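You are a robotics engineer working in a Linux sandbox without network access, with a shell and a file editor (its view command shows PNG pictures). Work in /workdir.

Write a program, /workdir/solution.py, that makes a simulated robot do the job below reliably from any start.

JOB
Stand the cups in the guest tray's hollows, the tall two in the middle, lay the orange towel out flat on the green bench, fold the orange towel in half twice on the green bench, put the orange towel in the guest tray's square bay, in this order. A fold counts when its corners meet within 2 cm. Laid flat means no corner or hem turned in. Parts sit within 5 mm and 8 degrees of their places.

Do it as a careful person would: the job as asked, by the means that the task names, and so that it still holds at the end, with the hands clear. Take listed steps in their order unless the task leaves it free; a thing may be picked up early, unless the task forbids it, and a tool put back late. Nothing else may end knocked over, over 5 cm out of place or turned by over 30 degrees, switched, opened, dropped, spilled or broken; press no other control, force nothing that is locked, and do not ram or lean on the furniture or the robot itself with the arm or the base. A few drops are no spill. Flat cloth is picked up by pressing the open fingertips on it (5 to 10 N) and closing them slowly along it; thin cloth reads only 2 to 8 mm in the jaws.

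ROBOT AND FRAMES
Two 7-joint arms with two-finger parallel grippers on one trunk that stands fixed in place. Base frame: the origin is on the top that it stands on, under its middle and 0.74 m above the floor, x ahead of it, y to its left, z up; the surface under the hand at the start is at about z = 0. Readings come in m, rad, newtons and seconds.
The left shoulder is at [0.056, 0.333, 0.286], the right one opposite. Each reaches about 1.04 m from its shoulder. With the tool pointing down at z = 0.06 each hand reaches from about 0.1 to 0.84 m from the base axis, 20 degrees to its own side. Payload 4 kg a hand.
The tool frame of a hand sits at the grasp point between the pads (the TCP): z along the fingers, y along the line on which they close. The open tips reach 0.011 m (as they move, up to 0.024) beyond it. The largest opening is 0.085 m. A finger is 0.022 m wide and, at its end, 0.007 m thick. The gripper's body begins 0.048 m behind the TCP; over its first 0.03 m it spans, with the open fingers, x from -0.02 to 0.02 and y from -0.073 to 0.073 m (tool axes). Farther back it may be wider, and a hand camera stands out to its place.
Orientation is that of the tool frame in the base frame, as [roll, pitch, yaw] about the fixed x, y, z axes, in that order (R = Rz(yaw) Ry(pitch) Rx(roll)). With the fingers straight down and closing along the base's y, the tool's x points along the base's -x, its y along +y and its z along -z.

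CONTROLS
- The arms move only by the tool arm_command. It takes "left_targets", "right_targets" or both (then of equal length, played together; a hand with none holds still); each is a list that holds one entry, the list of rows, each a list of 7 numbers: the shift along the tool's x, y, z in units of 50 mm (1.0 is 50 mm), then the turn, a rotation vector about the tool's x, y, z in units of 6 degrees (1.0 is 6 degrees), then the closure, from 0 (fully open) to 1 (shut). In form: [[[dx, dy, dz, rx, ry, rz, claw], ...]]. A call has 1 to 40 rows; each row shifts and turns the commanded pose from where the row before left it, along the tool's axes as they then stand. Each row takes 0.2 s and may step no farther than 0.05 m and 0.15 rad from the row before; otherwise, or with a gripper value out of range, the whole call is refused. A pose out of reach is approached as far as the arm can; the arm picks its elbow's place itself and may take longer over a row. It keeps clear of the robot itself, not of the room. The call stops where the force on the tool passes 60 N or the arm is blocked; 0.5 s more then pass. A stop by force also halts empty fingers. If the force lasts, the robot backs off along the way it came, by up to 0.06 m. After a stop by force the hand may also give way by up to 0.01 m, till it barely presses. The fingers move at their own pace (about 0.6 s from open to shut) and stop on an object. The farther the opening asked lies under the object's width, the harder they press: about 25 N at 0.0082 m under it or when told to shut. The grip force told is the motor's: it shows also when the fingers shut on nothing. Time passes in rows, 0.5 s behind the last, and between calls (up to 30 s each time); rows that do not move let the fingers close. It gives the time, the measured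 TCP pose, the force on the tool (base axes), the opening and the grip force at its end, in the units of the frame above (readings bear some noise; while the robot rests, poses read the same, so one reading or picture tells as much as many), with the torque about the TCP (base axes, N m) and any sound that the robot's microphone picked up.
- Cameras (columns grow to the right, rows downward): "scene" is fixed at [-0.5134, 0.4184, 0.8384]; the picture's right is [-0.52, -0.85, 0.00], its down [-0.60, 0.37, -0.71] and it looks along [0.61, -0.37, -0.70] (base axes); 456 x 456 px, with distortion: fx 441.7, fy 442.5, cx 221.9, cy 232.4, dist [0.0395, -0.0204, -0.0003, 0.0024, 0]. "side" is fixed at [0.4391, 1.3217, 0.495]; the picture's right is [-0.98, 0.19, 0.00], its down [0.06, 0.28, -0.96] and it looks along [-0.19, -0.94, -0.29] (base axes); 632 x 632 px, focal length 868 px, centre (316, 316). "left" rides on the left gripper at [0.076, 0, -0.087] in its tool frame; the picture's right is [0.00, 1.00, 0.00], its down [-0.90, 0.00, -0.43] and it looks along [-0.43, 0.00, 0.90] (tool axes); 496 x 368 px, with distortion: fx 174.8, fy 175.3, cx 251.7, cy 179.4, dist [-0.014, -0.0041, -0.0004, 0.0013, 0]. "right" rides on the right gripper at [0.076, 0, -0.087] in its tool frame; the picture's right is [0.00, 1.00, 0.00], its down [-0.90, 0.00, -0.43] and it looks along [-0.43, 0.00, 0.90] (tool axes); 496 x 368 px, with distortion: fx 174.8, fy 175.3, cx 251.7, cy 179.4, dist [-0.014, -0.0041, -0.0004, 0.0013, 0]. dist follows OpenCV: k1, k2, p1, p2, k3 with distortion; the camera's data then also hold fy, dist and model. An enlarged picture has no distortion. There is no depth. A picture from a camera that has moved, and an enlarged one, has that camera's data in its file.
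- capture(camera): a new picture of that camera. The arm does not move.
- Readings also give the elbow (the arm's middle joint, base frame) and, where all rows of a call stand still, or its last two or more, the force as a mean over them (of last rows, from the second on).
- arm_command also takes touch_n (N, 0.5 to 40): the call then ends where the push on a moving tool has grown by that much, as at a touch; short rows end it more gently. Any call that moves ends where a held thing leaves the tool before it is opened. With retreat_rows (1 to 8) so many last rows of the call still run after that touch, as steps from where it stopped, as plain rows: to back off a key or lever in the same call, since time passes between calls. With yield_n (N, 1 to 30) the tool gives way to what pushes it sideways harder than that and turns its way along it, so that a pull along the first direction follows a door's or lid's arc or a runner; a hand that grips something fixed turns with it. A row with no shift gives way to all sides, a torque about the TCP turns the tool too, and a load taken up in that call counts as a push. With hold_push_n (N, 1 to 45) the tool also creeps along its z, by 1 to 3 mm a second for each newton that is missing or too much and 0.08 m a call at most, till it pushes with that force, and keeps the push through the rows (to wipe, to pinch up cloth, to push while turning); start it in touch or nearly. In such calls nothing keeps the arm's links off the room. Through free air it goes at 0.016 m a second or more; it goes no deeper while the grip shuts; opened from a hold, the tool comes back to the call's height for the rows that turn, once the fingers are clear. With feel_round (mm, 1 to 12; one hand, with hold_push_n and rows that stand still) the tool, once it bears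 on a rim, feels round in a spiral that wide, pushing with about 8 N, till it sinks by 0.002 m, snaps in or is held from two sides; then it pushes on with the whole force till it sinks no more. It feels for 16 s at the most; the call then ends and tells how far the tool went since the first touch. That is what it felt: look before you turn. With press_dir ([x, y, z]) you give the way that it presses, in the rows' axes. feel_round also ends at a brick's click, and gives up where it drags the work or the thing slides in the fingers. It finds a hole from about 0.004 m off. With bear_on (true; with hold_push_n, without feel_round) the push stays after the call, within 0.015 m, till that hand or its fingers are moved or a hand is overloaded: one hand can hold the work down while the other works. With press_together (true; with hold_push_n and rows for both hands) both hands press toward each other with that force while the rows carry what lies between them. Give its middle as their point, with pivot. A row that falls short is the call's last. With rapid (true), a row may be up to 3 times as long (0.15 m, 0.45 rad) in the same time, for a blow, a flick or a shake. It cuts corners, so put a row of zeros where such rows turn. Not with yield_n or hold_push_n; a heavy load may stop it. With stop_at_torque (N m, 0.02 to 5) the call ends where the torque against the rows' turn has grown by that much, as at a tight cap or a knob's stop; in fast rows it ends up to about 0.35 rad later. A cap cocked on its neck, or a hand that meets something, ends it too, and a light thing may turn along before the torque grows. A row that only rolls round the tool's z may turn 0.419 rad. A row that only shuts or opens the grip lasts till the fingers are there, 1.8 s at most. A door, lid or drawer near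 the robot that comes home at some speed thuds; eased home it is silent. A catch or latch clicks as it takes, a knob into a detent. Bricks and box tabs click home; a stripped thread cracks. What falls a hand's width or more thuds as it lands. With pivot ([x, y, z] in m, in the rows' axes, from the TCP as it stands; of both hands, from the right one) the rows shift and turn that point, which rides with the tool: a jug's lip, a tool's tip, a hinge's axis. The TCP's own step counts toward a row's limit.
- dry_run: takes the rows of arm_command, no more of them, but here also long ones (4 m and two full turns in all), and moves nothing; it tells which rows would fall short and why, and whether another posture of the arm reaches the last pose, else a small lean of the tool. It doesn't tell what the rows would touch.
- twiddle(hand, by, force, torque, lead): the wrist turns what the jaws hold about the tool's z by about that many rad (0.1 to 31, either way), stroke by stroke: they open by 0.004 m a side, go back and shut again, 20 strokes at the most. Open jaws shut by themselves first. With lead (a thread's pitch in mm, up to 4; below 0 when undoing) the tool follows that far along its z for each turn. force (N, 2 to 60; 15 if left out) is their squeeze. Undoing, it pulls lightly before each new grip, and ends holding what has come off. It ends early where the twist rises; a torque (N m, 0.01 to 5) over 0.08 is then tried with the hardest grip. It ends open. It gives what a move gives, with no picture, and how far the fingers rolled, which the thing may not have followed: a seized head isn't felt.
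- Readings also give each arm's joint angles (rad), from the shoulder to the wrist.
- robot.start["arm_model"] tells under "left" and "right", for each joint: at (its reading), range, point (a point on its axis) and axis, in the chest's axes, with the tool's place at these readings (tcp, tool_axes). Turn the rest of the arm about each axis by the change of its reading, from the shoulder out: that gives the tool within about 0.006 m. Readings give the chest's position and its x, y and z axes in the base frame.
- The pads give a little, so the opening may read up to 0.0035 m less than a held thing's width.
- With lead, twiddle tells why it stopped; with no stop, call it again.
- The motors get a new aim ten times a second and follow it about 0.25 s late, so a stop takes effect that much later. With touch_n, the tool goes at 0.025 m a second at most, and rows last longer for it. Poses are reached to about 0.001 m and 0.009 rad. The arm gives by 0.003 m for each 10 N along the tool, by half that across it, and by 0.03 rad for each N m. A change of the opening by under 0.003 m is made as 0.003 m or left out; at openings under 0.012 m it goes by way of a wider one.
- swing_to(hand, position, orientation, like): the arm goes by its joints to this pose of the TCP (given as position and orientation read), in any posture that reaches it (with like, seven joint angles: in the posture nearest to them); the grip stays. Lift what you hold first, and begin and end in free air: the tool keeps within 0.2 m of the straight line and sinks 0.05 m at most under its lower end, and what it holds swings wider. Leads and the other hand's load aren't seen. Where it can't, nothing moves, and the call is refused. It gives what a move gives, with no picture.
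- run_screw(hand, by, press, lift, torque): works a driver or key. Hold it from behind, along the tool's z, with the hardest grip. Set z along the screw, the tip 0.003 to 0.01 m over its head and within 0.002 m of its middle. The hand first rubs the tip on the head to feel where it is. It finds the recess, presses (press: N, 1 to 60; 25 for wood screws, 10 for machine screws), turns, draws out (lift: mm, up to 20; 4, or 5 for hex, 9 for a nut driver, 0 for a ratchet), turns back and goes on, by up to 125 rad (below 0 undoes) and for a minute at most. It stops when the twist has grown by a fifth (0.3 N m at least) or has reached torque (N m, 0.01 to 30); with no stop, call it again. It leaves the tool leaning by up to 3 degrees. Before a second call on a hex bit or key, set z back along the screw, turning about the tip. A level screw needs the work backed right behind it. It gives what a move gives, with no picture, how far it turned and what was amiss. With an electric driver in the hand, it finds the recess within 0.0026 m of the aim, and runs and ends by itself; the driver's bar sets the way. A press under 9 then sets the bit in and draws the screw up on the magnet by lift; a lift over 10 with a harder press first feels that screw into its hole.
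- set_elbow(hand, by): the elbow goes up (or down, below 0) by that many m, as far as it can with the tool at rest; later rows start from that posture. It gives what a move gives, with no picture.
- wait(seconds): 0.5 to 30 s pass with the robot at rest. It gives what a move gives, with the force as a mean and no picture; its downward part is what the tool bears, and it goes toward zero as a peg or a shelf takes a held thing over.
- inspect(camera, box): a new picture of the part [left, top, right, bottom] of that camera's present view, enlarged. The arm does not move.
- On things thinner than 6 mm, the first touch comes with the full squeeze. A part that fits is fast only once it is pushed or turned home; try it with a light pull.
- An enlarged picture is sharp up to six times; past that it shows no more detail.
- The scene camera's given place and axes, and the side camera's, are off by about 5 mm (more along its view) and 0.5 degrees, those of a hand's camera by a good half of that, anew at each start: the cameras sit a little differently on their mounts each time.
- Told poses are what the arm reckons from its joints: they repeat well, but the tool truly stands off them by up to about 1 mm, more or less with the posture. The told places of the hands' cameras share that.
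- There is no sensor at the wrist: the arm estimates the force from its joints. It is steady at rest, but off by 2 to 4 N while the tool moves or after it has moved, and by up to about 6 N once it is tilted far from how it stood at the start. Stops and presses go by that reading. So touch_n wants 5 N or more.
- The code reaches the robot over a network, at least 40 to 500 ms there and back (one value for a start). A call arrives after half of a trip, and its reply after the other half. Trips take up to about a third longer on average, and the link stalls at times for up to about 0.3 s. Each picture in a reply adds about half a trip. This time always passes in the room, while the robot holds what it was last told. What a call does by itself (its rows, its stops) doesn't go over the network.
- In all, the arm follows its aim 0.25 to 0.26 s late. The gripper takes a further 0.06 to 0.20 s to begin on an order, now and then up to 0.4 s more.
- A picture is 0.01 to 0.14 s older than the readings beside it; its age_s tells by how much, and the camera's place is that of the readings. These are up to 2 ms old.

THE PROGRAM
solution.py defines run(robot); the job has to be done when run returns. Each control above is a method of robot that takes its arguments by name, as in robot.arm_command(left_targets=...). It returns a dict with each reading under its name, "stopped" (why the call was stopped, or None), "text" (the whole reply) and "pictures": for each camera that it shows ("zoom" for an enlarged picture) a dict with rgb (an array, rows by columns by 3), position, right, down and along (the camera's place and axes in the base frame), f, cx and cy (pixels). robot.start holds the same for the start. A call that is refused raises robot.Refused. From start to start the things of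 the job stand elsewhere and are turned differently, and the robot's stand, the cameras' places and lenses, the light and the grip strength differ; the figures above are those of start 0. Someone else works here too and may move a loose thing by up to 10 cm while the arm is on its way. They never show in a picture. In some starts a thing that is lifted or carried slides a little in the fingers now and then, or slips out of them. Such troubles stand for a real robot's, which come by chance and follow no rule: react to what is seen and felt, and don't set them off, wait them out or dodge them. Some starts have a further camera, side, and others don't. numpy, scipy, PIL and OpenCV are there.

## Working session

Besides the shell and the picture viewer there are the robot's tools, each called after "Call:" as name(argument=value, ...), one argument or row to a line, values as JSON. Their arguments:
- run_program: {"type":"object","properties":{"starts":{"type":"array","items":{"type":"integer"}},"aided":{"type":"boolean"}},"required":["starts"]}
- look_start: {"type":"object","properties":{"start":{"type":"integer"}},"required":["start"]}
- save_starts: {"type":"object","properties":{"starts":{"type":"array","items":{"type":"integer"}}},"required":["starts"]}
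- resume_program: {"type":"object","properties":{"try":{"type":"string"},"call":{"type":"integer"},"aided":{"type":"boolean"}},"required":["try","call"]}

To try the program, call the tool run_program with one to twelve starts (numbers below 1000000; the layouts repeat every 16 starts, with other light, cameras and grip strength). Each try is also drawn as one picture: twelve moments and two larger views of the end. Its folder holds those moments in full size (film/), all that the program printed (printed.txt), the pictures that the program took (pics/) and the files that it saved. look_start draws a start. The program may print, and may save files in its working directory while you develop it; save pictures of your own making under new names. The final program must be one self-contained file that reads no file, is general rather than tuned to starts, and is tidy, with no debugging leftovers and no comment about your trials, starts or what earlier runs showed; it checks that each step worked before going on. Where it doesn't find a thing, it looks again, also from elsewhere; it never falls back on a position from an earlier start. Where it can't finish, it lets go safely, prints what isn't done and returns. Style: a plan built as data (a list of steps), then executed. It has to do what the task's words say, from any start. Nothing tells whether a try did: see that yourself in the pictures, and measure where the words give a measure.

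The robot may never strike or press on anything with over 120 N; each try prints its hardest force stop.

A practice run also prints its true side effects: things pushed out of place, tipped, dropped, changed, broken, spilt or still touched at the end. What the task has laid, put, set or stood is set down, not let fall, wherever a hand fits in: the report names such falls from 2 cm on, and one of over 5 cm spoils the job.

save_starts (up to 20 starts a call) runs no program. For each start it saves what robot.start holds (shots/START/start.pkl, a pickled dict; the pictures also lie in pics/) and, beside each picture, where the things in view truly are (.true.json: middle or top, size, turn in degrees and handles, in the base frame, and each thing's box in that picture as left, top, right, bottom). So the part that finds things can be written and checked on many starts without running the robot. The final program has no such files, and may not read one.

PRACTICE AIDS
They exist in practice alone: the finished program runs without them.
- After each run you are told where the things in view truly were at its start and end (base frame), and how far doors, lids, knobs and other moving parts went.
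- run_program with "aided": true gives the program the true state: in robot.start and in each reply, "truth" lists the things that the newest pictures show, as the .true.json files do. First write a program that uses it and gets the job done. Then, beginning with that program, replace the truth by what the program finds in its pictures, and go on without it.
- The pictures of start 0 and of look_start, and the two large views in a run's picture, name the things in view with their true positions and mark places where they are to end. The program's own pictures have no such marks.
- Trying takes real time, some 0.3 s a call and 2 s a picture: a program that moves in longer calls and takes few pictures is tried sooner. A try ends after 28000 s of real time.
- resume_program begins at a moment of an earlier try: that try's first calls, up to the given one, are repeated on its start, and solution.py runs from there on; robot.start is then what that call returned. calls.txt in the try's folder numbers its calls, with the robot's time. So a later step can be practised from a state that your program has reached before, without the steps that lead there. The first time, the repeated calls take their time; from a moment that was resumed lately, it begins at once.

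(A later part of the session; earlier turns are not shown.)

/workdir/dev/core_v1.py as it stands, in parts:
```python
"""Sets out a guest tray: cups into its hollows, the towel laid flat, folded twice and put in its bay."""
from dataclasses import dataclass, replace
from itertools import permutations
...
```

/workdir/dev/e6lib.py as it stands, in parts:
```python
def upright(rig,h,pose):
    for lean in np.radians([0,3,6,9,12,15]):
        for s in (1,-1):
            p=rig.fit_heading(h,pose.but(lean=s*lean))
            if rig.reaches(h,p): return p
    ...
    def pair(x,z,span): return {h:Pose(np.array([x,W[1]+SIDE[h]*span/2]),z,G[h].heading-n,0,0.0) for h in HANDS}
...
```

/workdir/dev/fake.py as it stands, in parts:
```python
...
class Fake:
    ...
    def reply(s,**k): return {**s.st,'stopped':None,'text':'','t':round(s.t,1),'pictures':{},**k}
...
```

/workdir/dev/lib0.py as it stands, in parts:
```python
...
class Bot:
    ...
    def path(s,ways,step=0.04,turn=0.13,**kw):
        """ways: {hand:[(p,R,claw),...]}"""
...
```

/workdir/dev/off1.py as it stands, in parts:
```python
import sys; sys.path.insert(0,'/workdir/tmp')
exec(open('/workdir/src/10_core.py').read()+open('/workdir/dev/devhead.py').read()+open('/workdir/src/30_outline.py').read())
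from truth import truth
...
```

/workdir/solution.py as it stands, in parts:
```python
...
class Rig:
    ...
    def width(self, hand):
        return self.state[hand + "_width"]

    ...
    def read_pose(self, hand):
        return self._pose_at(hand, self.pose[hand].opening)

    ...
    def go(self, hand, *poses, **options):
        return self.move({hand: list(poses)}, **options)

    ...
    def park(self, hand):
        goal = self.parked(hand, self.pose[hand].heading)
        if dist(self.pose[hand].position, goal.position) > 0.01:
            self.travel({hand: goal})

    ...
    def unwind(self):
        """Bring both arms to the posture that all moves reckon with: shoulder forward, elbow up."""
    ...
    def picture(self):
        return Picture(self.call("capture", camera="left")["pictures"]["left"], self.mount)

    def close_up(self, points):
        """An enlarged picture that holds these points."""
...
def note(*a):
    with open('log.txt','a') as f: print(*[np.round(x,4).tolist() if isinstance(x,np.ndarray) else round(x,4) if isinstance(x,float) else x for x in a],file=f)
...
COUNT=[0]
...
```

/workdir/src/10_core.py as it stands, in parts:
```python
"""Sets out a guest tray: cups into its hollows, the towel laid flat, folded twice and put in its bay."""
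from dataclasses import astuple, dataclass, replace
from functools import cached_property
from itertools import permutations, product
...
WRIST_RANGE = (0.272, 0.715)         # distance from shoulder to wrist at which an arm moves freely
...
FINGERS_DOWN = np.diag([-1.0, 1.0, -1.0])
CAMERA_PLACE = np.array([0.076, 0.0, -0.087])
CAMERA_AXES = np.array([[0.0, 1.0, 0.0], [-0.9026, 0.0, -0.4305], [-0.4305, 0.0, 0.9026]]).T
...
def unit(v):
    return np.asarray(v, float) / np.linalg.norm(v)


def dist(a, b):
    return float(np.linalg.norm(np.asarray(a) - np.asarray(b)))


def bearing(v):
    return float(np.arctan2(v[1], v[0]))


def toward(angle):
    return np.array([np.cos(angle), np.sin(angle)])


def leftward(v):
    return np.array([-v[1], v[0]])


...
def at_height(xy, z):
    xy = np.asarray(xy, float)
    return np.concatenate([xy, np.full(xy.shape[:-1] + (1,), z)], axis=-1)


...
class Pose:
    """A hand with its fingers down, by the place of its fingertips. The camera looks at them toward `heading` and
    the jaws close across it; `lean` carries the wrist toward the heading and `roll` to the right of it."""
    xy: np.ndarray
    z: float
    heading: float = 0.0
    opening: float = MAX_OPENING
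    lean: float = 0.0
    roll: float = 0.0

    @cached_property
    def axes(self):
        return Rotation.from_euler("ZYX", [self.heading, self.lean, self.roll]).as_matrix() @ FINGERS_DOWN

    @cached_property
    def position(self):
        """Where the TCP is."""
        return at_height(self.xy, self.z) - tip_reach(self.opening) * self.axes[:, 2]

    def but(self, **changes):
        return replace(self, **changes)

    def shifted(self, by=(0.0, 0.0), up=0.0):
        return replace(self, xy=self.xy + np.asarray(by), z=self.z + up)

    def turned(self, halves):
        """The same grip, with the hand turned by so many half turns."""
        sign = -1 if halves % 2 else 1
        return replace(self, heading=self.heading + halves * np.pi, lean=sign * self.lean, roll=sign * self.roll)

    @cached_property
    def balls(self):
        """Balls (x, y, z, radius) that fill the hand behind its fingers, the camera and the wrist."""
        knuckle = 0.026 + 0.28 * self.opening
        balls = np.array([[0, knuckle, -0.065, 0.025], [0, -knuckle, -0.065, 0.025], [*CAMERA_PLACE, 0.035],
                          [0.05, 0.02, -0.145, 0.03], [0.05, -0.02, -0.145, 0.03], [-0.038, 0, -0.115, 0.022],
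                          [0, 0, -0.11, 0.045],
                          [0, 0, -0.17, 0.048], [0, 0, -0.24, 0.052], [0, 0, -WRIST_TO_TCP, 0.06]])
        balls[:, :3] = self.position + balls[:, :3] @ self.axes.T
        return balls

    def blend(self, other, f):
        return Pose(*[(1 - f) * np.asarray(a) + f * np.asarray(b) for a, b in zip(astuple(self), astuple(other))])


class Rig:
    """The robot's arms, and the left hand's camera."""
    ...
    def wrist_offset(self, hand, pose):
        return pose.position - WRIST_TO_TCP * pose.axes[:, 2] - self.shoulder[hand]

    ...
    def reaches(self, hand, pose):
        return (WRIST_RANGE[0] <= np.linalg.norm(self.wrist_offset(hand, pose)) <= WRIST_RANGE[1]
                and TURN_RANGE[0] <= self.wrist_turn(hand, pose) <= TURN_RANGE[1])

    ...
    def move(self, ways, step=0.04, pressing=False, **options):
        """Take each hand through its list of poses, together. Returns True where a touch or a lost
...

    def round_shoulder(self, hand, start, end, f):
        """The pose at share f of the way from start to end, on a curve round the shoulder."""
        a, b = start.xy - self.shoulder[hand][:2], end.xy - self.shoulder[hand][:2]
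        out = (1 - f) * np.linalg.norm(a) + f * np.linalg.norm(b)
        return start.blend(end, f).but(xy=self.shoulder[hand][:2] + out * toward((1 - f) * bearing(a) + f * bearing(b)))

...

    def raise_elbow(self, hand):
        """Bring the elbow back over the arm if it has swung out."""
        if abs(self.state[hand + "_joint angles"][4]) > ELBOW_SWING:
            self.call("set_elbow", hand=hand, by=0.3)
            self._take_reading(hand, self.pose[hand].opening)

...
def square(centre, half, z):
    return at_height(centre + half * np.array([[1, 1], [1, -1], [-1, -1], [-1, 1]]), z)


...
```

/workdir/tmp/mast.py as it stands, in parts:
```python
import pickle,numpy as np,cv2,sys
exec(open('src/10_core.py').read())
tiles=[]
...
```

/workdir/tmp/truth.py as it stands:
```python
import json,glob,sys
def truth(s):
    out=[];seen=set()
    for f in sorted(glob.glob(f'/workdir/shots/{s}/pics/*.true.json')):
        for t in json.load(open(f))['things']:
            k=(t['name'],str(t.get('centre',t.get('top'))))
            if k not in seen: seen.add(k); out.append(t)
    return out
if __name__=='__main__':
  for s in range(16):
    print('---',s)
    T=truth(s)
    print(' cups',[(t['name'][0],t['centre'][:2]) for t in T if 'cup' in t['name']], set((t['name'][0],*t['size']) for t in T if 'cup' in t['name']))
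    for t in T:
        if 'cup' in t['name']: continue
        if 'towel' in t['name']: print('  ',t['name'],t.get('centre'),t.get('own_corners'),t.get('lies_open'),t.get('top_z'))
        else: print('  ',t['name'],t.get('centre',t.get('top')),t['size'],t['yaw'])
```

View /workdir/tmp/m.png

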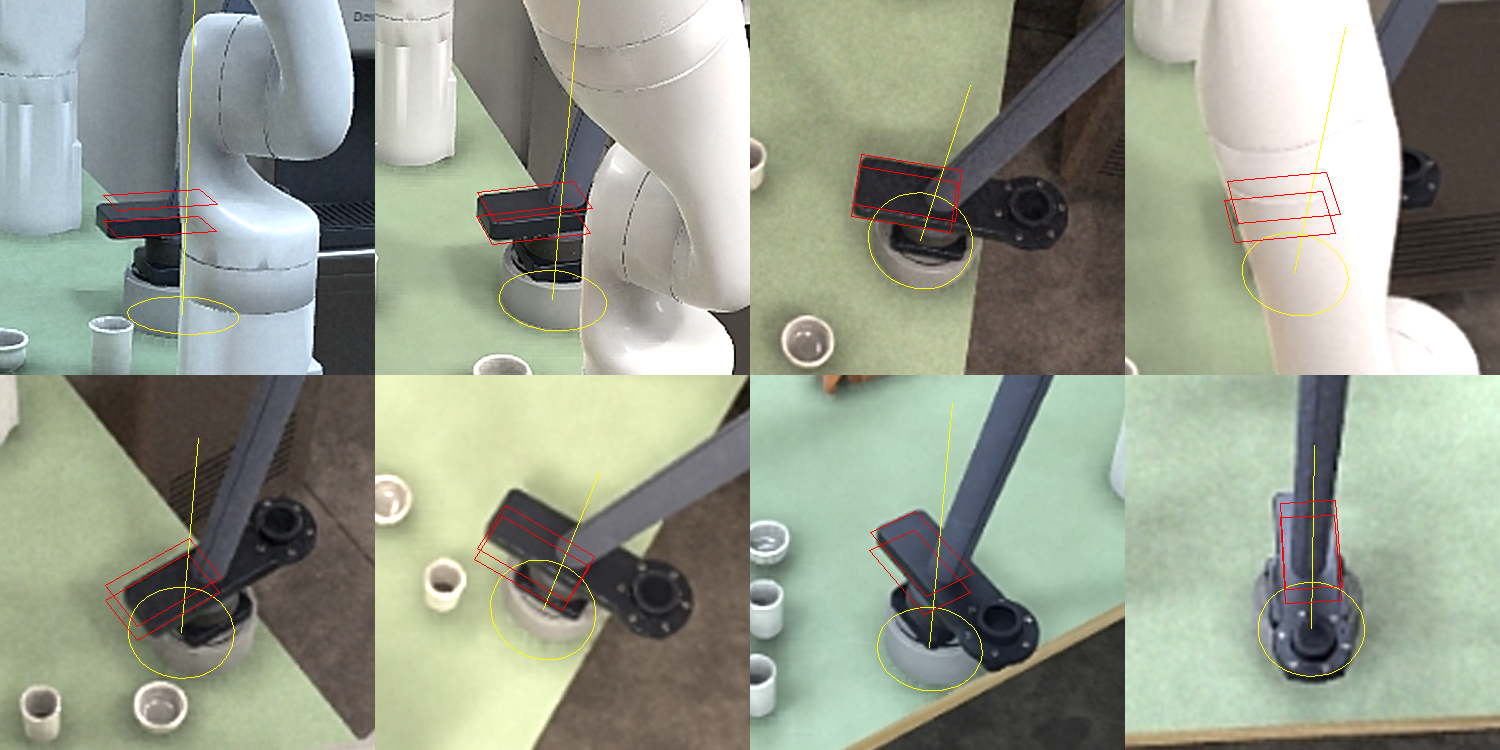

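```bash
cd /workdir; cp -r src dev/src_v23; python3 - <<'P'
import re
s=open('src/10_core.py').read()
old=s[s.index('    def round_shoulder'):s.index('    def raise_elbow')]
new='''    def within_reach(self, hand, pose):
        """This pose, shifted toward the shoulder or away from it as far as the arm needs."""
        out = self.wrist_offset(hand, pose)
        limits = np.sqrt(np.maximum(np.square(WRIST_RANGE) - out[2] ** 2, 0))
        return pose.shifted(unit(out[:2]) * np.clip(np.hypot(*out[:2]), *limits) - out[:2])

    def round_shoulder(self, hand, start, end, f, wider=0.0):
        """The pose at share f of the way from start to end, with the wrist on a curve round the shoulder."""
        a, b = (self.wrist_offset(hand, p)[:2] for p in (start, end))
        out = (1 - f) * np.hypot(*a) + f * np.hypot(*b) + wider * np.sin(np.pi * f)
        pose = start.blend(end, f)
        wrist = out * toward((1 - f) * bearing(a) + f * bearing(b))
        return self.within_reach(hand, pose.shifted(wrist - self.wrist_offset(hand, pose)[:2]))

    def travel(self, goals, height=0.11):
        """Take the hands to these poses over everything on the bench."""
        ways = {}
        for h, goal in goals.items():
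            start, end = (p.but(z=max(p.z, height)) for p in (self.pose[h], goal))
            ways[h] = [self.round_shoulder(h, start, end, f) for f in np.linspace(0, 1, 6)] + [goal]
        self.move(ways, step=0.042)
        for h in goals:
            self.raise_elbow(h)

'''
s=s.replace(old,new)
s=s.replace('''    def blend(self, other, f):
        return Pose(*[(1 - f) * np.asarray(a) + f * np.asarray(b) for a, b in zip(astuple(self), astuple(other))])
''','''    @cached_property
    def finger_balls(self):
        """Balls that fill the fingers."""
        finger = [(0.006, 0.003, back, 0.005) for back in (0.005, 0.015, 0.025, 0.035)]
        finger += [(0.005, 0.013, 0.044, 0.01), (0.005, 0.025, 0.052, 0.01), (0.013, 0.01, 0.057, 0.008)]
        balls = np.array([(i * x, j * (y + self.opening / 2), -back, radius)
                          for x, y, back, radius in finger for i, j in product((1, -1), repeat=2)])
        balls[:, :3] = at_height(self.xy, self.z) + balls[:, :3] @ self.axes.T
        return balls

    def blend(self, other, f):
        return Pose(**{name: (1 - f) * getattr(self, name) + f * getattr(other, name) for name in self.__dataclass_fields__})
''')
s=s.replace("from dataclasses import astuple, dataclass, replace","from dataclasses import dataclass, replace")
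s=s.replace('''    def shifted(self, by=(0.0, 0.0), up=0.0):
        return replace(self, xy=self.xy + np.asarray(by), z=self.z + up)
''','''    def shifted(self, by=(0.0, 0.0), up=0.0):
        return replace(self, xy=self.xy + np.asarray(by), z=self.z + up)

    def drawn_back(self, z):
        """This pose, drawn back along the fingers till their tips are at height z."""
        return self.shifted(self.axes[:2, 2] * (z - self.z) / self.axes[2, 2], z - self.z)
''')
s=s.replace("[*CAMERA_PLACE, 0.035]","[*CAMERA_PLACE, 0.03]")
open('src/10_core.py','w').write(s)
P
cat > src/24_cupmove.py <<'P'

# ---------------------------------------------------------------- moving cups

# Upright cylinders (x, y, radius, top): the left arm's foot, and the trunk's foot, bracket and pole.
ROBOT_POSTS = [(0.06, 0.33, 0.052, 0.36), (0.0, 0.0, 0.05, 0.11), (0.05, 0.0, 0.034, 0.112), (-0.02, 0.0, 0.035, 1.0)]
CUP_LEANS = np.radians([0, 6, 12, 18, 24, 30, 35, 40, 45])
CUP_HEADINGS = np.radians(range(-135, 480, 10))
HOVER = 0.085                        # height of the fingertips that clears every cup


class Surroundings:
    """What the left hand has to keep clear of among the cups."""

    def __init__(self, tray, cups):
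        self.tray = tray
        self.posts = np.array(ROBOT_POSTS + [(*cup.xy, cup.kind.radius, cup.top) for cup in cups])

    def gaps(self, balls):
        """The room between these balls and each post, and the tray."""
        beside = np.linalg.norm(balls[:, None, :2] - self.posts[:, :2], axis=-1) - self.posts[:, 2]
        beside = np.column_stack([beside, (np.abs(self.tray.local(balls[:, :2])) - TRAY_HALF).max(axis=1)])
        above = balls[:, 2:3] - np.append(self.posts[:, 3], TRAY_TOP)
        return (np.hypot(np.maximum(beside, 0), np.maximum(above, 0)) - balls[:, 3:]).min(axis=0)

    def crowding(self, poses, held=()):
        """A cost for the lack of room round the hand at these poses and the cup in it; infinite where they touch."""
        gaps = self.gaps(np.vstack([part for p in poses for part in (p.balls, p.finger_balls)] + [cup.balls for cup in held]))
        return np.inf if gaps.min() < 0.002 else float(np.sum(np.maximum(1 - gaps / 0.016, 0) ** 2))


def cup_grips(rig, cup, around, lean, play):
    """The grips with this lean that the left hand can come to and leave, as (cost, pose), cheapest first."""
    grips = []
    for heading in CUP_HEADINGS:
        grip = cup.grip(heading, lean, 2 * cup.kind.radius + play)
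        way = [grip.drawn_back(z) for z in np.linspace(grip.z, HOVER, 4)]
        if all(rig.reaches("left", p) for p in way):
            behind = max(0.05 - rig.shoulder["left"][0] - rig.wrist_offset("left", grip)[0], 0)
            grips.append((around.crowding(way) + 3 * behind, grip))
    return sorted((grip for grip in grips if grip[0] < np.inf), key=lambda grip: grip[0])


def carrying_way(rig, cup, take, put, around):
    """The lowest free way for the hand from one grip to the other, as (cost, poses), or None."""
    shares = np.linspace(0, 1, 13 + int(8 * abs(put.heading - take.heading)))
    for lift, wider in product((0.01, 0.036, 0.062), (0, 0.03, -0.03, 0.06, -0.06, 0.1)):
        ends = [p.but(z=take.z - cup.z + lift, opening=2 * cup.kind.radius) for p in (take, put)]
        way = [rig.round_shoulder("left", *ends, f, wider) for f in shares]
        held = [Cup(cup.kind, p.xy + toward(p.heading) * ((cup.xy - take.xy) @ toward(take.heading)), lift) for p in way]
        extra = [max(TRAY_TOP + 0.008 - lift, 0) * around.tray.covers(c.xy, cup.kind.radius + 0.035) for c in held]
        way, held = [p.shifted(up=up) for p, up in zip(way, extra)], [replace(c, z=c.z + up) for c, up in zip(held, extra)]
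        cost = around.crowding(way, held)
        if cost < 1.5 and dist(way[0].xy, take.xy) + dist(way[-1].xy, put.xy) < 0.004:
            return 0.5 * cost + 25 * lift + 2 * abs(wider), way
    return None


@dataclass
class CupMove:
    cost: float
    cup: Cup
    goal: Cup
    take: Pose
    way: list
    put: Pose


def plan_cup(rig, cup, goal, around):
    """The easiest move that takes a cup to its goal with the left hand at one lean, which keeps it upright; or None."""
    pairs = []
    for lean in CUP_LEANS:
        takes, puts = cup_grips(rig, cup, around, lean, 0.02), cup_grips(rig, goal, around, lean, 0.012)
        pairs += sorted(((a + b + 0.8 * lean + 0.12 * abs(put.heading - take.heading), take, put)
                         for (a, take), (b, put) in product(takes, puts)), key=lambda pair: pair[0])[:12:3]
    moves = []
    for cost, take, put in sorted(pairs, key=lambda pair: pair[0]):
        if moves and (len(moves) > 3 or cost + 0.25 > min(move.cost for move in moves)):
            break
        carry = carrying_way(rig, cup, take, put, around)
        if carry:
            moves.append(CupMove(cost + carry[0], cup, goal, take, carry[1], put))
    return min(moves, key=lambda move: move.cost, default=None)
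P
cat > src/20_tray.py <<'P'

# ---------------------------------------------------------------- seeing the tray

TRAY_HALF = np.array([0.132, 0.122])
TRAY_TOP, HOLLOW_FLOOR = 0.018, 0.008
BAY, BAY_HALF = np.array([0.032, 0.0]), np.array([0.09, 0.11])
HOLLOWS = ((-0.094, -0.027, 0.0175), (-0.094, 0.027, 0.0175), (-0.094, -0.088, 0.0225), (-0.094, 0.088, 0.0225))  # x, y, radius


@dataclass(frozen=True)
class Tray:
    """The tray, by its middle and the direction from its hollows to its bay."""
    centre: np.ndarray
    yaw: float

    @property
    def axes(self):
        return np.array([toward(self.yaw), leftward(toward(self.yaw))])

    @property
    def bay(self):
        return self.place(BAY)

    def place(self, local):
        return self.centre + np.asarray(local) @ self.axes

    def local(self, xy):
        return (xy - self.centre) @ self.axes.T

    def covers(self, xy, margin):
        return np.all(np.abs(self.local(xy)) < TRAY_HALF + margin, axis=-1)
P
cat > src/22_cups.py <<'P'

# ---------------------------------------------------------------- seeing the cups

@dataclass(frozen=True)
class Kind:
    name: str
    radius: float
    height: float
    hold: float                      # height over the cup's foot of the lowest point of the fingers that hold it


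TALL, LOW = Kind("tall", 0.018, 0.05, 0.022), Kind("low", 0.024, 0.028, 0.014)


@dataclass(frozen=True)
class Cup:
    """An upright cup, by the middle of its foot."""
    kind: Kind
    xy: np.ndarray
    z: float = 0.0

    @property
    def top(self):
        return self.z + self.kind.height

    @property
    def balls(self):
        """Small balls round its outside."""
        ring = self.xy + self.kind.radius * toward(np.linspace(0, 2 * np.pi, 16, endpoint=False)).T
        return at_height(np.vstack([at_height(ring, self.z), at_height(ring, self.top)]), 0.0)

    def grip(self, heading, lean, opening):
        """The pose whose pads, closing, meet the cup's sides near the rim."""
        z = self.z + self.kind.hold + 0.011 * abs(np.sin(lean))
        contact = min(self.top - 0.001, z + 0.02)
        return Pose(self.xy - (contact - z) * np.tan(lean) * toward(heading), z, heading, opening, lean)
P
cat > tmp/plan.py <<'P'
import sys,time,pickle; sys.path[:0]=['/workdir/tmp','/workdir/dev']
for f in ('10_core','20_tray','22_cups','24_cupmove'): exec(open(f'/workdir/src/{f}.py').read())
import truth,fake
for k in map(int,sys.argv[1:]):
    T=truth.truth(k); rig=Rig(fake.Fake(k)); tray=Tray(np.array([t for t in T if t['name']=='guest tray'][0]['centre'][:2]),0.)
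    cups=[Cup(TALL if t['name'][0]=='t' else LOW,np.array(t['centre'][:2])) for t in T if 'cup' in t['name']]
    goals=[Cup(TALL if r<0.02 else LOW,tray.place([x,y]),HOLLOW_FLOOR) for x,y,r in HOLLOWS]; done=[]; t0=time.time(); out=[]
    while cups:
        best=None
        for c in sorted(cups,key=lambda c:-c.xy[0]):
            ar=Surroundings(tray,[o for o in cups if o is not c]+done)
            for g in sorted([g for g in goals if g.kind is c.kind],key=lambda g:dist(g.xy,c.xy)):
                m=plan_cup(rig,c,g,ar)
                if m and (best is None or m.cost<best.cost): best=m
                if m: break
            if best and best.cost<1.6: break
        if not best: out.append('FAIL'+str(cups)); break
        m=best; cups=[c for c in cups if c is not m.cup]; goals=[g for g in goals if g is not m.goal]; done.append(m.goal)
        ar=Surroundings(tray,cups+done[:-1]); gp=lambda p:1000*ar.gaps(np.vstack([p.balls,p.finger_balls]))[:-1].min()
        out.append(f"{m.cup.kind.name[0]}{m.cup.xy} c{m.cost:.1f} L{np.degrees(m.take.lean):.0f} h{np.degrees(m.take.heading):.0f}>{np.degrees(m.put.heading):.0f} z{1000*(m.way[0].z-m.take.z):.0f} g{gp(m.take):.0f}/{gp(m.put):.0f} |")
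    print(k,*out,f'{time.time()-t0:.0f}s',flush=True)
P
nproc; for k in "0 1 2 3" "4 5 6 7" "8 9 10 11" "12 13 14 15"; do python3 tmp/plan.py $k & done; wait
```

```text
2
8 t[ 0.179 -0.005] c0.4 L0 h175>175 z10 g40/149 | l[0.161 0.307] c1.3 L35 h25>25 z10 g16/59 | l[0.143 0.087] c1.0 L6 h235>235 z10 g32/20 | t[0.12  0.219] c0.9 L35 h265>265 z10 g32/19 | 2s
4 t[0.198 0.269] c0.7 L24 h315>315 z10 g37/144 | t[0.181 0.006] c0.4 L0 h65>65 z10 g37/20 | l[0.155 0.342] c1.3 L40 h45>45 z10 g16/15 | l[0.084 0.056] c1.7 L35 h25>85 z10 g9/17 | 2s
12 t[0.281 0.069] c0.4 L0 h285>285 z26 g59/101 | l[0.179 0.119] c1.0 L6 h265>265 z10 g41/38 | l[0.135 0.227] c1.2 L30 h275>275 z10 g30/45 | t[0.118 0.045] c1.9 L0 h235>235 z62 g17/15 | 2s
0 l[0.213 0.237] c1.1 L18 h305>305 z10 g59/161 | l[0.183 0.085] c0.9 L0 h-25>-25 z10 g38/98 | t[0.1   0.132] c1.2 L18 h-25>65 z10 g41/16 | t[0.025 0.18 ] c2.1 L35 h-35>75 z36 g51/15 | 2s
5 t[0.241 0.295] c0.7 L18 h5>5 z26 g45/122 | l[0.18  0.015] c0.9 L0 h45>45 z10 g22/55 | l[0.167 0.231] c1.3 L30 h275>265 z10 g51/20 | t[0.087 0.063] c0.8 L0 h245>245 z10 g11/20 | 2s
13 l[0.24  0.276] c1.1 L18 h15>15 z26 g55/144 | t[0.174 0.03 ] c0.4 L0 h175>175 z10 g52/52 | l[0.16  0.224] c1.2 L30 h265>265 z10 g30/37 | t[0.108 0.136] c0.8 L18 h265>265 z10 g31/26 | 1s
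9 l[0.191 0.261] c1.2 L24 h-5>5 z26 g38/89 | l[0.168 0.39 ] c1.2 L30 h55>55 z10 g26/124 | t[0.    0.462] c1.5 L30 h425>295 z10 g49/13 | t[0.106 0.231] c2.3 L35 h-35>85 z62 g15/19 | 3s
1 t[0.242 0.065] c0.4 L0 h-5>-5 z26 g47/119 | l[0.133 0.248] c1.3 L35 h275>275 z10 g22/36 | l[0.092 0.129] c1.3 L18 h-25>65 z10 g31/14 | t[ 0.181 -0.034] c1.9 L0 h65>65 z62 g36/20 | 3s
10 l[0.24  0.305] c1.1 L24 h45>45 z26 g17/89 | t[0.233 0.245] c0.7 L18 h295>295 z10 g51/16 | t[0.215 0.121] c0.5 L6 h245>245 z10 g93/19 | l[0.048 0.151] c1.4 L18 h-65>65 z10 g31/14 | 1s
14 t[0.222 0.184] c0.6 L12 h-5>-5 z10 g91/155 | l[0.164 0.329] c1.3 L35 h35>35 z10 g16/62 | l[0.08 0.18] c1.4 L24 h-55>75 z10 g43/16 | t[0.168 0.004] c1.9 L0 h65>65 z62 g24/20 | 3s
11 l[0.223 0.268] c1.1 L18 h-5>-5 z10 g34/109 | t[0.183 0.14 ] c0.7 L12 h275>275 z10 g78/32 | l[0.176 0.352] c1.3 L35 h55>55 z10 g31/70 | t[0.124 0.246] c1.0 L40 h265>265 z10 g15/16 | 1s
2 t[0.287 0.072] c0.4 L0 h285>285 z26 g51/85 | l[0.204 0.282] c1.1 L24 h315>315 z10 g43/39 | l[0.198 0.125] c1.0 L6 h265>265 z10 g40/38 | t[0.091 0.174] c1.9 L24 h-45>65 z36 g50/14 | 2s
15 l[0.245 0.298] c1.1 L18 h15>15 z26 g26/110 | l[0.176 0.314] c1.3 L35 h35>35 z10 g30/86 | t[0.151 0.117] c0.8 L12 h265>265 z10 g29/32 | t[0.085 0.063] c1.6 L0 h245>275 z36 g10/30 | 1s
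3 t[0.235 0.059] c0.4 L0 h-5>-5 z26 g33/63 | t[0.23  0.166] c0.6 L6 h285>285 z10 g27/24 | l[0.157 0.306] c1.4 L40 h35>55 z10 g14/21 | l[0.072 0.091] c1.4 L35 h5>85 z10 g15/17 | 1s
6 t[0.198 0.129] c0.5 L6 h-15>-15 z26 g33/67 | t[0.186 0.227] c0.8 L24 h285>285 z26 g17/20 | l[0.073 0.232] c3.0 L40 h-45>45 z62 g19/15 | FAIL[Cup(kind=Kind(name='low', radius=0.024, height=0.028, hold=0.014), xy=array([ 0.107, -0.014]), z=0.0)] 9s
7 l[0.233 0.195] c1.0 L12 h-15>-15 z26 g70/142 | t[0.193 0.358] c0.8 L30 h35>35 z10 g32/56 | t[0.139 0.065] c0.6 L0 h85>85 z10 g22/30 | l[0.118 0.148] c1.4 L24 h265>265 z10 g33/23 | 1s
```

```bash
cd /workdir; cat > src/24_cupmove.py <<'P'

# ---------------------------------------------------------------- planning the cups' ways

# Upright cylinders (x, y, radius, top): the left arm's foot, and the trunk's foot, bracket and pole.
ROBOT_POSTS = [(0.06, 0.33, 0.052, 0.36), (0.0, 0.0, 0.05, 0.11), (0.05, 0.0, 0.034, 0.112), (-0.02, 0.0, 0.035, 1.0)]
CUP_LEANS = np.radians([0, 8, -8, 16, -16, 23, 30, 35, 40, 45])
CUP_HEADINGS = np.radians(range(-135, 480, 10))
CARRY_HEIGHTS = (0.01, 0.026, 0.044, 0.066)
HOVER = 0.085                        # height of the fingertips that clears every cup


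class Surroundings:
    """What the left hand has to keep clear of among the cups."""

    def __init__(self, tray, cups):
        self.tray = tray
        self.posts = np.array(ROBOT_POSTS + [(*cup.xy, cup.kind.radius, cup.top) for cup in cups])

    def gaps(self, balls):
        """The room between these balls and each post, and lastly the tray."""
        beside = np.hypot(balls[:, :1] - self.posts[:, 0], balls[:, 1:2] - self.posts[:, 1]) - self.posts[:, 2]
        beside = np.column_stack([beside, (np.abs(self.tray.local(balls[:, :2])) - TRAY_HALF).max(axis=1)])
        above = balls[:, 2:3] - np.append(self.posts[:, 3], TRAY_TOP)
        return (np.hypot(np.maximum(beside, 0), np.maximum(above, 0)) - balls[:, 3:]).min(axis=0)

    def crowding(self, balls):
        """A cost for the lack of room round these balls; infinite where they touch something."""
        gaps = self.gaps(balls)
        return np.inf if gaps.min() < 0.002 else float(np.sum(np.maximum(1 - gaps / 0.018, 0) ** 2))


@lru_cache(200)
def grips_in_reach(rig, cup, lean, play):
    """The grips with this lean that the left hand can come to, each with the balls that it sweeps on its way in."""
    grips = []
    for heading in CUP_HEADINGS:
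        grip = cup.grip(heading, lean, 2 * cup.kind.radius + play)
        if rig.reaches("left", grip) and rig.reaches("left", grip.drawn_back(HOVER)):
            way = [grip.drawn_back(z) for z in np.linspace(grip.z, HOVER, 4)]
            grips.append((grip, np.vstack([part for p in way for part in (p.balls, p.finger_balls)])))
    return grips


def free_grips(rig, cup, around, lean, play):
    """Those of them that touch nothing, as (cost, pose). Reaching behind the robot costs extra."""
    grips = [(around.crowding(swept) + 3 * max(-swept[:, 0].min(), 0), grip)
             for grip, swept in grips_in_reach(rig, cup, lean, play)]
    return [grip for grip in grips if grip[0] < np.inf]


def carrying_way(rig, cup, take, put, around, wider):
    """A way for the hand from one grip to the other that keeps the cup low, as (cost, poses), or None."""
    ends = [p.but(z=take.z - cup.z, opening=2 * cup.kind.radius) for p in (take, put)]
    count = 8 + int(40 * dist(take.xy, put.xy) + 8 * abs(put.heading - take.heading))
    way = [ends[0]] + [rig.round_shoulder("left", *ends, f / count, wider) for f in range(1, count)] + [ends[1]]
    heights = []
    for pose in way:
        held = Cup(cup.kind, pose.xy + dist(cup.xy, take.xy) * np.sign(take.lean) * toward(pose.heading))
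        balls = np.vstack([pose.balls, pose.finger_balls, held.balls])
        heights.append(next((z for z in CARRY_HEIGHTS if around.gaps(balls + [0, 0, z, 0]).min() > 0.007), None))
        if heights[-1] is None:
            return None
    heights = ndimage.maximum_filter1d(heights, 3)
    return 12 * (heights.max() + heights.mean()) + 2 * abs(wider), [p.shifted(up=z) for p, z in zip(way, heights)]


@dataclass
class CupMove:
    cost: float
    cup: Cup
    goal: Cup
    take: Pose = None
    way: list = None
    put: Pose = None


def plan_cup(rig, cup, goal, around):
    """The easiest move of a cup to its goal, with the left hand at one lean all the way, which keeps it upright."""
    pairs, best = [], CupMove(100.0, cup, goal)
    for lean in CUP_LEANS:
        takes, puts = free_grips(rig, cup, around, lean, 0.02), free_grips(rig, goal, around, lean, 0.012)
        pairs += sorted(((a + b + 0.4 * abs(lean) + 0.1 * abs(put.heading - take.heading), take, put)
                         for (a, take), (b, put) in product(takes, puts)), key=lambda pair: pair[0])[:8:4]
    for (cost, take, put), wider in product(sorted(pairs, key=lambda pair: pair[0]), (0, -0.04, 0.04, -0.08)):
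        if cost + 0.62 + 2 * abs(wider) < best.cost:
            carry = carrying_way(rig, cup, take, put, around, wider)
            if carry and cost + carry[0] < best.cost:
                best = CupMove(cost + carry[0], cup, goal, take, carry[1], put)
    return best


def plan_cups(rig, tray, loose, seated):
    """The moves that take the loose cups to the free hollows of their kinds, in the easiest order."""
    def by_kind_and_bearing(cups):
        return sorted(cups, key=lambda cup: (cup.kind.name, bearing(cup.xy - rig.shoulder["left"][:2])))

    goals = by_kind_and_bearing(seat for seat in seats(tray) if all(dist(seat.xy, cup.xy) > 0.01 for cup in seated))
    pairs = list(zip(by_kind_and_bearing(loose), goals))

    @lru_cache(None)
    def move(index, before):
        others = [pair[i in before] for i, pair in enumerate(pairs) if i != index]
        return plan_cup(rig, *pairs[index], Surroundings(tray, seated + others))

    plans = ([move(index, frozenset(order[:k])) for k, index in enumerate(order)] for order in permutations(range(len(pairs))))
    return min(plans, key=lambda plan: sum(move.cost * (1.01 - 0.001 * k) for k, move in enumerate(plan)))
P
python3 - <<'P'
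s=open('/workdir/src/22_cups.py').read()
s=s.replace('''@dataclass(frozen=True)
class Cup:''','''@dataclass(frozen=True, eq=False)
class Cup:''')
s+='''

def seats(tray):
    """The cups as they are to stand in the tray."""
    return [Cup(TALL if radius < 0.02 else LOW, tray.place([x, y]), HOLLOW_FLOOR) for x, y, radius in HOLLOWS]
'''
open('/workdir/src/22_cups.py','w').write(s)
s=open('/workdir/src/10_core.py').read()
s=s.replace("from functools import cached_property","from functools import cached_property, lru_cache")
s=s.replace('''        return Rotation.from_euler("ZYX", [self.heading, self.lean, self.roll]).as_matrix() @ FINGERS_DOWN
''','''        heading, lean, roll = (cv2.Rodrigues(turn)[0] for turn in np.diag(np.float64([self.roll, self.lean, self.heading]))[::-1])
        return heading @ lean @ roll @ FINGERS_DOWN
''')
s=s.replace('''        finger = [(0.006, 0.003, back, 0.005) for back in (0.005, 0.015, 0.025, 0.035)]
        finger += [(0.005, 0.013, 0.044, 0.01), (0.005, 0.025, 0.052, 0.01), (0.013, 0.01, 0.057, 0.008)]
        balls = np.array([(i * x, j * (y + self.opening / 2), -back, radius)
                          for x, y, back, radius in finger for i, j in product((1, -1), repeat=2)])
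''','''        balls = np.vstack([(FINGER + [0, self.opening / 2, 0, 0]) * [i, j, -1, 1] for i, j in product((1, -1), repeat=2)])
''')
s=s.replace('''CAMERA_PLACE =''','''FINGER = np.array([(0.006, 0.003, back, 0.005) for back in (0.005, 0.015, 0.025, 0.035)]  # from the tip: x, out, back, radius
                  + [(0.005, 0.013, 0.044, 0.01), (0.005, 0.025, 0.052, 0.01), (0.013, 0.01, 0.057, 0.008)])
CAMERA_PLACE =''',1)
open('/workdir/src/10_core.py','w').write(s)
P
cat > tmp/plan.py <<'P'
import sys,time,pickle; sys.path[:0]=['/workdir/tmp','/workdir/dev']
for f in ('10_core','20_tray','22_cups','24_cupmove'): exec(open(f'/workdir/src/{f}.py').read())
import truth,fake
p=Pose(np.zeros(2),0,.3,.02,.4,.2); assert np.allclose(p.axes,Rotation.from_euler("ZYX", [p.heading, p.lean, p.roll]).as_matrix() @ FINGERS_DOWN)
for k in map(int,sys.argv[1:]):
    T=truth.truth(k); rig=Rig(fake.Fake(k)); tray=Tray(np.array([t for t in T if t['name']=='guest tray'][0]['centre'][:2]),0.)
    cups=[Cup(TALL if t['name'][0]=='t' else LOW,np.array(t['centre'][:2])) for t in T if 'cup' in t['name']]
    done=[]; t0=time.time(); out=[]
    for m in plan_cups(rig,tray,cups,[]):
        if m.take is None: out.append('FAIL'+str(m.cup)); break
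        cups=[c for c in cups if c is not m.cup]; done.append(m.goal)
        ar=Surroundings(tray,cups+done[:-1]); gp=lambda p:1000*ar.gaps(np.vstack([p.balls,p.finger_balls]))[:-1].min()
        out.append(f"{m.cup.kind.name[0]}{m.cup.xy} c{m.cost:.1f} L{np.degrees(m.take.lean):.0f} h{np.degrees(m.take.heading):.0f}>{np.degrees(m.put.heading):.0f} z{1000*(max(p.z for p in m.way)-m.take.z):.0f} g{gp(m.take):.0f}/{gp(m.put):.0f}/{min(gp(p) for p in m.way):.0f} |")
    print(k,*out,f'{time.time()-t0:.0f}s',flush=True)
P
for k in "0 1 2 3 4 5 6 7" "8 9 10 11 12 13 14 15"; do OMP_NUM_THREADS=1 python3 tmp/plan.py $k & done; wait
```

```text
8 t[ 0.179 -0.005] c0.7 L0 h35>35 z26 g21/126/27 | l[0.161 0.307] c1.2 L35 h25>25 z26 g16/59/18 | t[0.12  0.219] c0.8 L35 h265>265 z26 g32/19/15 | l[0.143 0.087] c1.1 L8 h235>235 z26 g28/20/21 | 1s
0 l[0.213 0.237] c1.2 L23 h15>15 z26 g76/154/77 | t[0.025 0.18 ] c1.0 L35 h-35>-5 z26 g41/53/15 | t[0.1   0.132] c0.8 L16 h265>265 z26 g27/26/12 | l[0.183 0.085] c1.1 L0 h55>55 z26 g29/19/22 | 2s
9 t[0.    0.462] c1.0 L35 h415>355 z26 g50/63/39 | l[0.168 0.39 ] c1.2 L35 h85>85 z26 g19/38/8 | l[0.191 0.261] c1.3 L30 h15>15 z26 g53/30/43 | t[0.106 0.231] c1.3 L40 h-15>85 z44 g17/16/24 | 2s
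1 l[0.133 0.248] c1.2 L35 h275>275 z26 g22/150/24 | t[0.242 0.065] c0.7 L0 h65>65 z26 g53/20/26 | t[ 0.181 -0.034] c0.6 L0 h65>65 z26 g36/20/20 | l[0.092 0.129] c1.1 L-16 h115>115 z26 g29/26/25 | 3s
10 l[0.24  0.305] c1.3 L23 h45>45 z26 g17/89/18 | t[0.233 0.245] c0.8 L16 h305>295 z26 g48/16/25 | t[0.215 0.121] c0.7 L8 h245>245 z26 g93/18/18 | l[0.048 0.151] c1.3 L23 h-45>75 z26 g30/17/26 | 2s
11 l[0.223 0.268] c1.2 L23 h5>5 z26 g31/117/40 | t[0.124 0.246] c0.9 L40 h265>265 z26 g15/59/20 | t[0.183 0.14 ] c0.7 L8 h275>275 z26 g77/28/21 | l[0.176 0.352] c1.2 L35 h55>55 z26 g31/20/18 | 1s
2 l[0.204 0.282] c1.2 L23 h5>15 z26 g40/154/42 | t[0.287 0.072] c0.7 L0 h65>65 z26 g43/20/26 | l[0.198 0.125] c1.1 L8 h-25>-25 z26 g58/45/56 | t[0.091 0.174] c1.0 L30 h-25>75 z26 g64/16/17 | 3s
3 l[0.157 0.306] c1.2 L40 h25>25 z26 g19/135/23 | t[0.23  0.166] c0.7 L8 h275>275 z26 g74/28/32 | l[0.072 0.091] c1.3 L35 h5>5 z26 g15/35/12 | t[0.235 0.059] c0.7 L0 h65>65 z26 g80/20/13 | 2s
12 l[0.135 0.227] c1.2 L30 h275>275 z26 g30/141/32 | t[0.281 0.069] c0.7 L0 h65>65 z26 g49/20/26 | t[0.118 0.045] c0.7 L0 h235>245 z26 g17/20/13 | l[0.179 0.119] c1.1 L8 h245>245 z26 g75/26/25 | 3s
4 l[0.155 0.342] c1.3 L40 h45>45 z26 g16/98/19 | t[0.198 0.269] c0.8 L30 h285>285 z26 g55/18/26 | t[0.181 0.006] c0.6 L0 h65>65 z26 g37/20/20 | l[0.084 0.056] c1.6 L35 h25>85 z26 g9/17/10 | 2s
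13 l[0.24  0.276] c1.2 L16 h325>325 z26 g30/122/39 | t[0.174 0.03 ] c0.7 L0 h65>65 z26 g38/20/26 | t[0.108 0.136] c0.7 L16 h265>265 z26 g36/26/24 | l[0.16  0.224] c1.2 L30 h265>265 z26 g52/37/24 | 2s
5 t[0.241 0.295] c0.8 L16 h5>5 z26 g45/123/51 | t[0.087 0.063] c0.8 L0 h245>245 z26 g11/20/17 | l[0.18  0.015] c1.1 L0 h55>55 z26 g35/19/22 | l[0.167 0.231] c1.3 L30 h265>265 z26 g53/20/15 | 2s
14 l[0.164 0.329] c1.2 L35 h35>35 z26 g16/133/18 | t[0.222 0.184] c0.8 L16 h255>255 z26 g68/21/28 | l[0.08 0.18] c1.2 L30 h-25>-15 z26 g58/48/58 | t[0.168 0.004] c0.8 L0 h65>65 z26 g24/20/17 | 2s
15 l[0.245 0.298] c1.2 L16 h5>5 z26 g33/119/32 | l[0.176 0.314] c1.2 L35 h25>25 z26 g29/113/31 | t[0.151 0.117] c0.7 L8 h255>255 z26 g37/23/25 | t[0.085 0.063] c0.9 L0 h245>245 z26 g10/20/13 | 2s
6 t[0.186 0.227] c0.8 L23 h285>285 z26 g51/82/53 | l[0.073 0.232] c2.0 L40 h-45>-15 z66 g19/43/13 | t[0.198 0.129] c0.8 L-8 h145>115 z26 g28/18/15 | FAILCup(kind=Kind(name='low', radius=0.024, height=0.028, hold=0.014), xy=array([ 0.107, -0.014]), z=0.0) 3s
7 l[0.233 0.195] c1.2 L16 h15>15 z26 g83/95/88 | t[0.193 0.358] c0.8 L30 h45>45 z26 g35/18/29 | t[0.139 0.065] c0.6 L0 h85>85 z26 g22/30/27 | l[0.118 0.148] c1.1 L16 h255>255 z26 g37/31/30 | 2s
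```

```bash
cd /workdir; python3 - <<'P'
s=open('/workdir/src/24_cupmove.py').read()
s=s.replace("ROBOT_POSTS = [(0.06, 0.33, 0.052, 0.36), (0.0, 0.0, 0.05, 0.11), (0.05, 0.0, 0.034, 0.112), (-0.02, 0.0, 0.035, 1.0)]",
"ROBOT_POSTS = [(0.06, 0.33, 0.052, 0.36), (0.0, 0.0, 0.05, 0.11), (0.056, 0.011, 0.02, 0.11), (0.056, -0.011, 0.02, 0.11),\n               (-0.02, 0.0, 0.035, 1.0)]")
s=s.replace("16, -16, 23, 30","16, -16, 23, -23, 30")
open('/workdir/src/24_cupmove.py','w').write(s)
P
OMP_NUM_THREADS=1 python3 tmp/plan.py 6 4 5
cat > dev/c1.py <<'P'
def variant(): return int(os.getcwd().split('start')[-1].split('/')[0].split('_')[0])
def keep(rig,tag,P):
    COUNT[0]+=1; d=dict(P.data); d['truth']=rig.state.get('truth'); d['pose']=rig.pose['left'].__dict__.copy(); pickle.dump(d,open(f'k{COUNT[0]:02d}_{tag}.pkl','wb'))
def cups_truth(rig,tag):
    note('CUPS',tag,[(t['name'][0],t['centre'],t['tilt']) for t in rig.state.get('truth',[]) if 'cup' in t['name'] or t['name']=='guest tray'])
def main(robot):
    rig=Rig(robot); T=robot.start['truth']; cups_truth(rig,'start')
    tray=Tray(np.array([t for t in T if t['name']=='guest tray'][0]['centre'][:2]),0.)
    rig.unwind(); rig.park('right'); sh=rig.shoulder['left'][:2]; b=bearing(tray.centre-sh)
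    for turn,z in ((4.7,0.3),(3.1,0.22),(1.6,0.14),(0.3,0.22)):
        rig.travel({'left':rig.within_reach('left',Pose(tray.centre,z,b+turn))}); keep(rig,'tray',rig.close_up(square(tray.centre,0.16,0)))
    keep(rig,'wide',rig.picture())
    cups={}
    for ang in (-1.3,-0.4,0.9):
        p=rig.within_reach('left',Pose(sh+0.22*toward(ang),0.22,ang+1.57)); rig.travel({'left':p}); keep(rig,'survey',rig.picture()); keep(rig,'surveyz',rig.close_up(square(p.xy,0.2,0)))
        for t in rig.state['truth']+T:
            if 'cup' in t['name']: cups[tuple(np.round(t['centre'][:2],3))]=Cup(TALL if t['name'][0]=='t' else LOW,np.array(t['centre'][:2]))
    cups=list(cups.values()); note('N',len(cups))
    for m in plan_cups(rig,tray,cups,[]):
        if m.take is None: note('NOPLAN'); continue
        note('MOVE',m.cup.kind.name,m.cup.xy,m.goal.xy,np.degrees(m.take.lean),np.degrees(m.take.heading),np.degrees(m.put.heading))
        rig.travel({'left':m.take.drawn_back(HOVER)}); keep(rig,'hover',rig.close_up(np.vstack([square(m.cup.xy,0.06,0),square(m.cup.xy,0.05,0.05)]))); cups_truth(rig,'hover')
        near=[t for t in rig.state['truth'] if 'cup' in t['name'] and dist(t['centre'][:2],m.cup.xy)<0.004]
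        if not near: note('MOVED'); continue
        if rig.go('left',m.take,touch_n=7): note('TOUCH'); rig.go('left',m.take.drawn_back(HOVER)); continue
        D=2*m.cup.kind.radius; shut=lambda p:p.but(opening=D-0.009)
        rig.go('left',m.take.but(opening=D+0.006),m.take.but(opening=D),shut(m.take),shut(m.take),shut(m.take)); note('W',rig.width('left')); cups_truth(rig,'shut')
        if rig.go('left',*map(shut,m.way),step=0.02): note('LOST'); cups_truth(rig,'lost'); keep(rig,'lost',rig.picture()); return
        keep(rig,'held',rig.picture()); cups_truth(rig,'over'); note('W',rig.width('left'))
        rig.go('left',shut(m.put).shifted(up=0.014)); r=rig.go('left',shut(m.put).shifted(up=-0.004),step=0.002,touch_n=6); note('PUT',r,rig.read_pose('left').z-m.put.z); cups_truth(rig,'down')
        p=rig.pose['left'].but(opening=m.put.opening); rig.go('left',p,p,p,p.drawn_back(HOVER)); keep(rig,'placed',rig.close_up(np.vstack([square(m.goal.xy,0.06,0),square(m.goal.xy,0.05,0.05)]))); cups_truth(rig,'placed')
    rig.travel({'left':rig.within_reach('left',Pose(tray.place([-0.06,0]),0.18,b+0.3))}); keep(rig,'full',rig.close_up(square(tray.centre,0.16,0)))
def run(robot):
    try: main(robot)
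    except Exception:
        import traceback; note(traceback.format_exc()); print('failed')
P
cat dev/mk.sh; dev/mk.sh src/20_tray.py src/22_cups.py src/24_cupmove.py dev/c1.py
cat > tmp/fk.py <<'P'
import sys,os,time; sys.path[:0]=['/workdir','/workdir/dev','/workdir/tmp']
import solution,fake,truth
os.makedirs('/workdir/tmp/fk_start5',exist_ok=True); os.chdir('/workdir/tmp/fk_start5'); open('log.txt','w')
class F(fake.Fake):
    def inspect(s,camera,box): return s.reply(pictures={'zoom':s.start['pictures']['left']})
    def arm_command(s,**k): k.pop('touch_n',None); return super().arm_command(**k)
r=F(5); r.start['truth']=r.st['truth']=truth.truth(5); solution.run(r); os.system("grep -v '^  t\\|^CUPS' log.txt | cut -c1-200"); print(r.t)
P
python3 tmp/fk.py
```

```text
6 l[ 0.107 -0.014] c1.3 L-16 h155>155 z26 g19/59/16 | t[0.186 0.227] c0.8 L23 h285>285 z26 g51/20/28 | l[0.073 0.232] c2.0 L40 h-45>-15 z66 g19/43/13 | t[0.198 0.129] c0.8 L-8 h145>115 z26 g28/18/15 | 4s
4 t[0.198 0.269] c0.8 L-23 h145>145 z26 g36/148/40 | t[0.181 0.006] c0.6 L0 h65>65 z26 g43/20/20 | l[0.155 0.342] c1.3 L40 h45>55 z26 g16/21/19 | l[0.084 0.056] c1.4 L35 h25>85 z26 g14/17/13 | 2s
5 t[0.241 0.295] c0.8 L16 h5>5 z26 g45/123/51 | t[0.087 0.063] c0.7 L0 h245>245 z26 g13/20/17 | l[0.18  0.015] c1.1 L0 h55>55 z26 g39/19/22 | l[0.167 0.231] c1.3 L30 h265>265 z26 g53/20/15 | 2s
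#!/bin/bash
cd /workdir; cat src/10_core.py dev/devhead.py "$@" > solution.py; python3 -m py_compile solution.py && date
N 4
MOVE tall [0.241, 0.295] [0.326, 0.257] 16.0 5.0 5.0
W 0.027
W 0.027
PUT False -0.004
MOVE tall [0.087, 0.063] [0.326, 0.203] 0.0 245.0 245.0
W 0.027
W 0.027
PUT False -0.004
MOVE low [0.18, 0.015] [0.326, 0.142] 0.0 55.0 55.0
W 0.039
W 0.039
PUT False -0.004
MOVE low [0.167, 0.231] [0.326, 0.318] 30.0 265.0 265.0
W 0.039
W 0.039
PUT False -0.004
112.50000000000003
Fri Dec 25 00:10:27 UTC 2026
```

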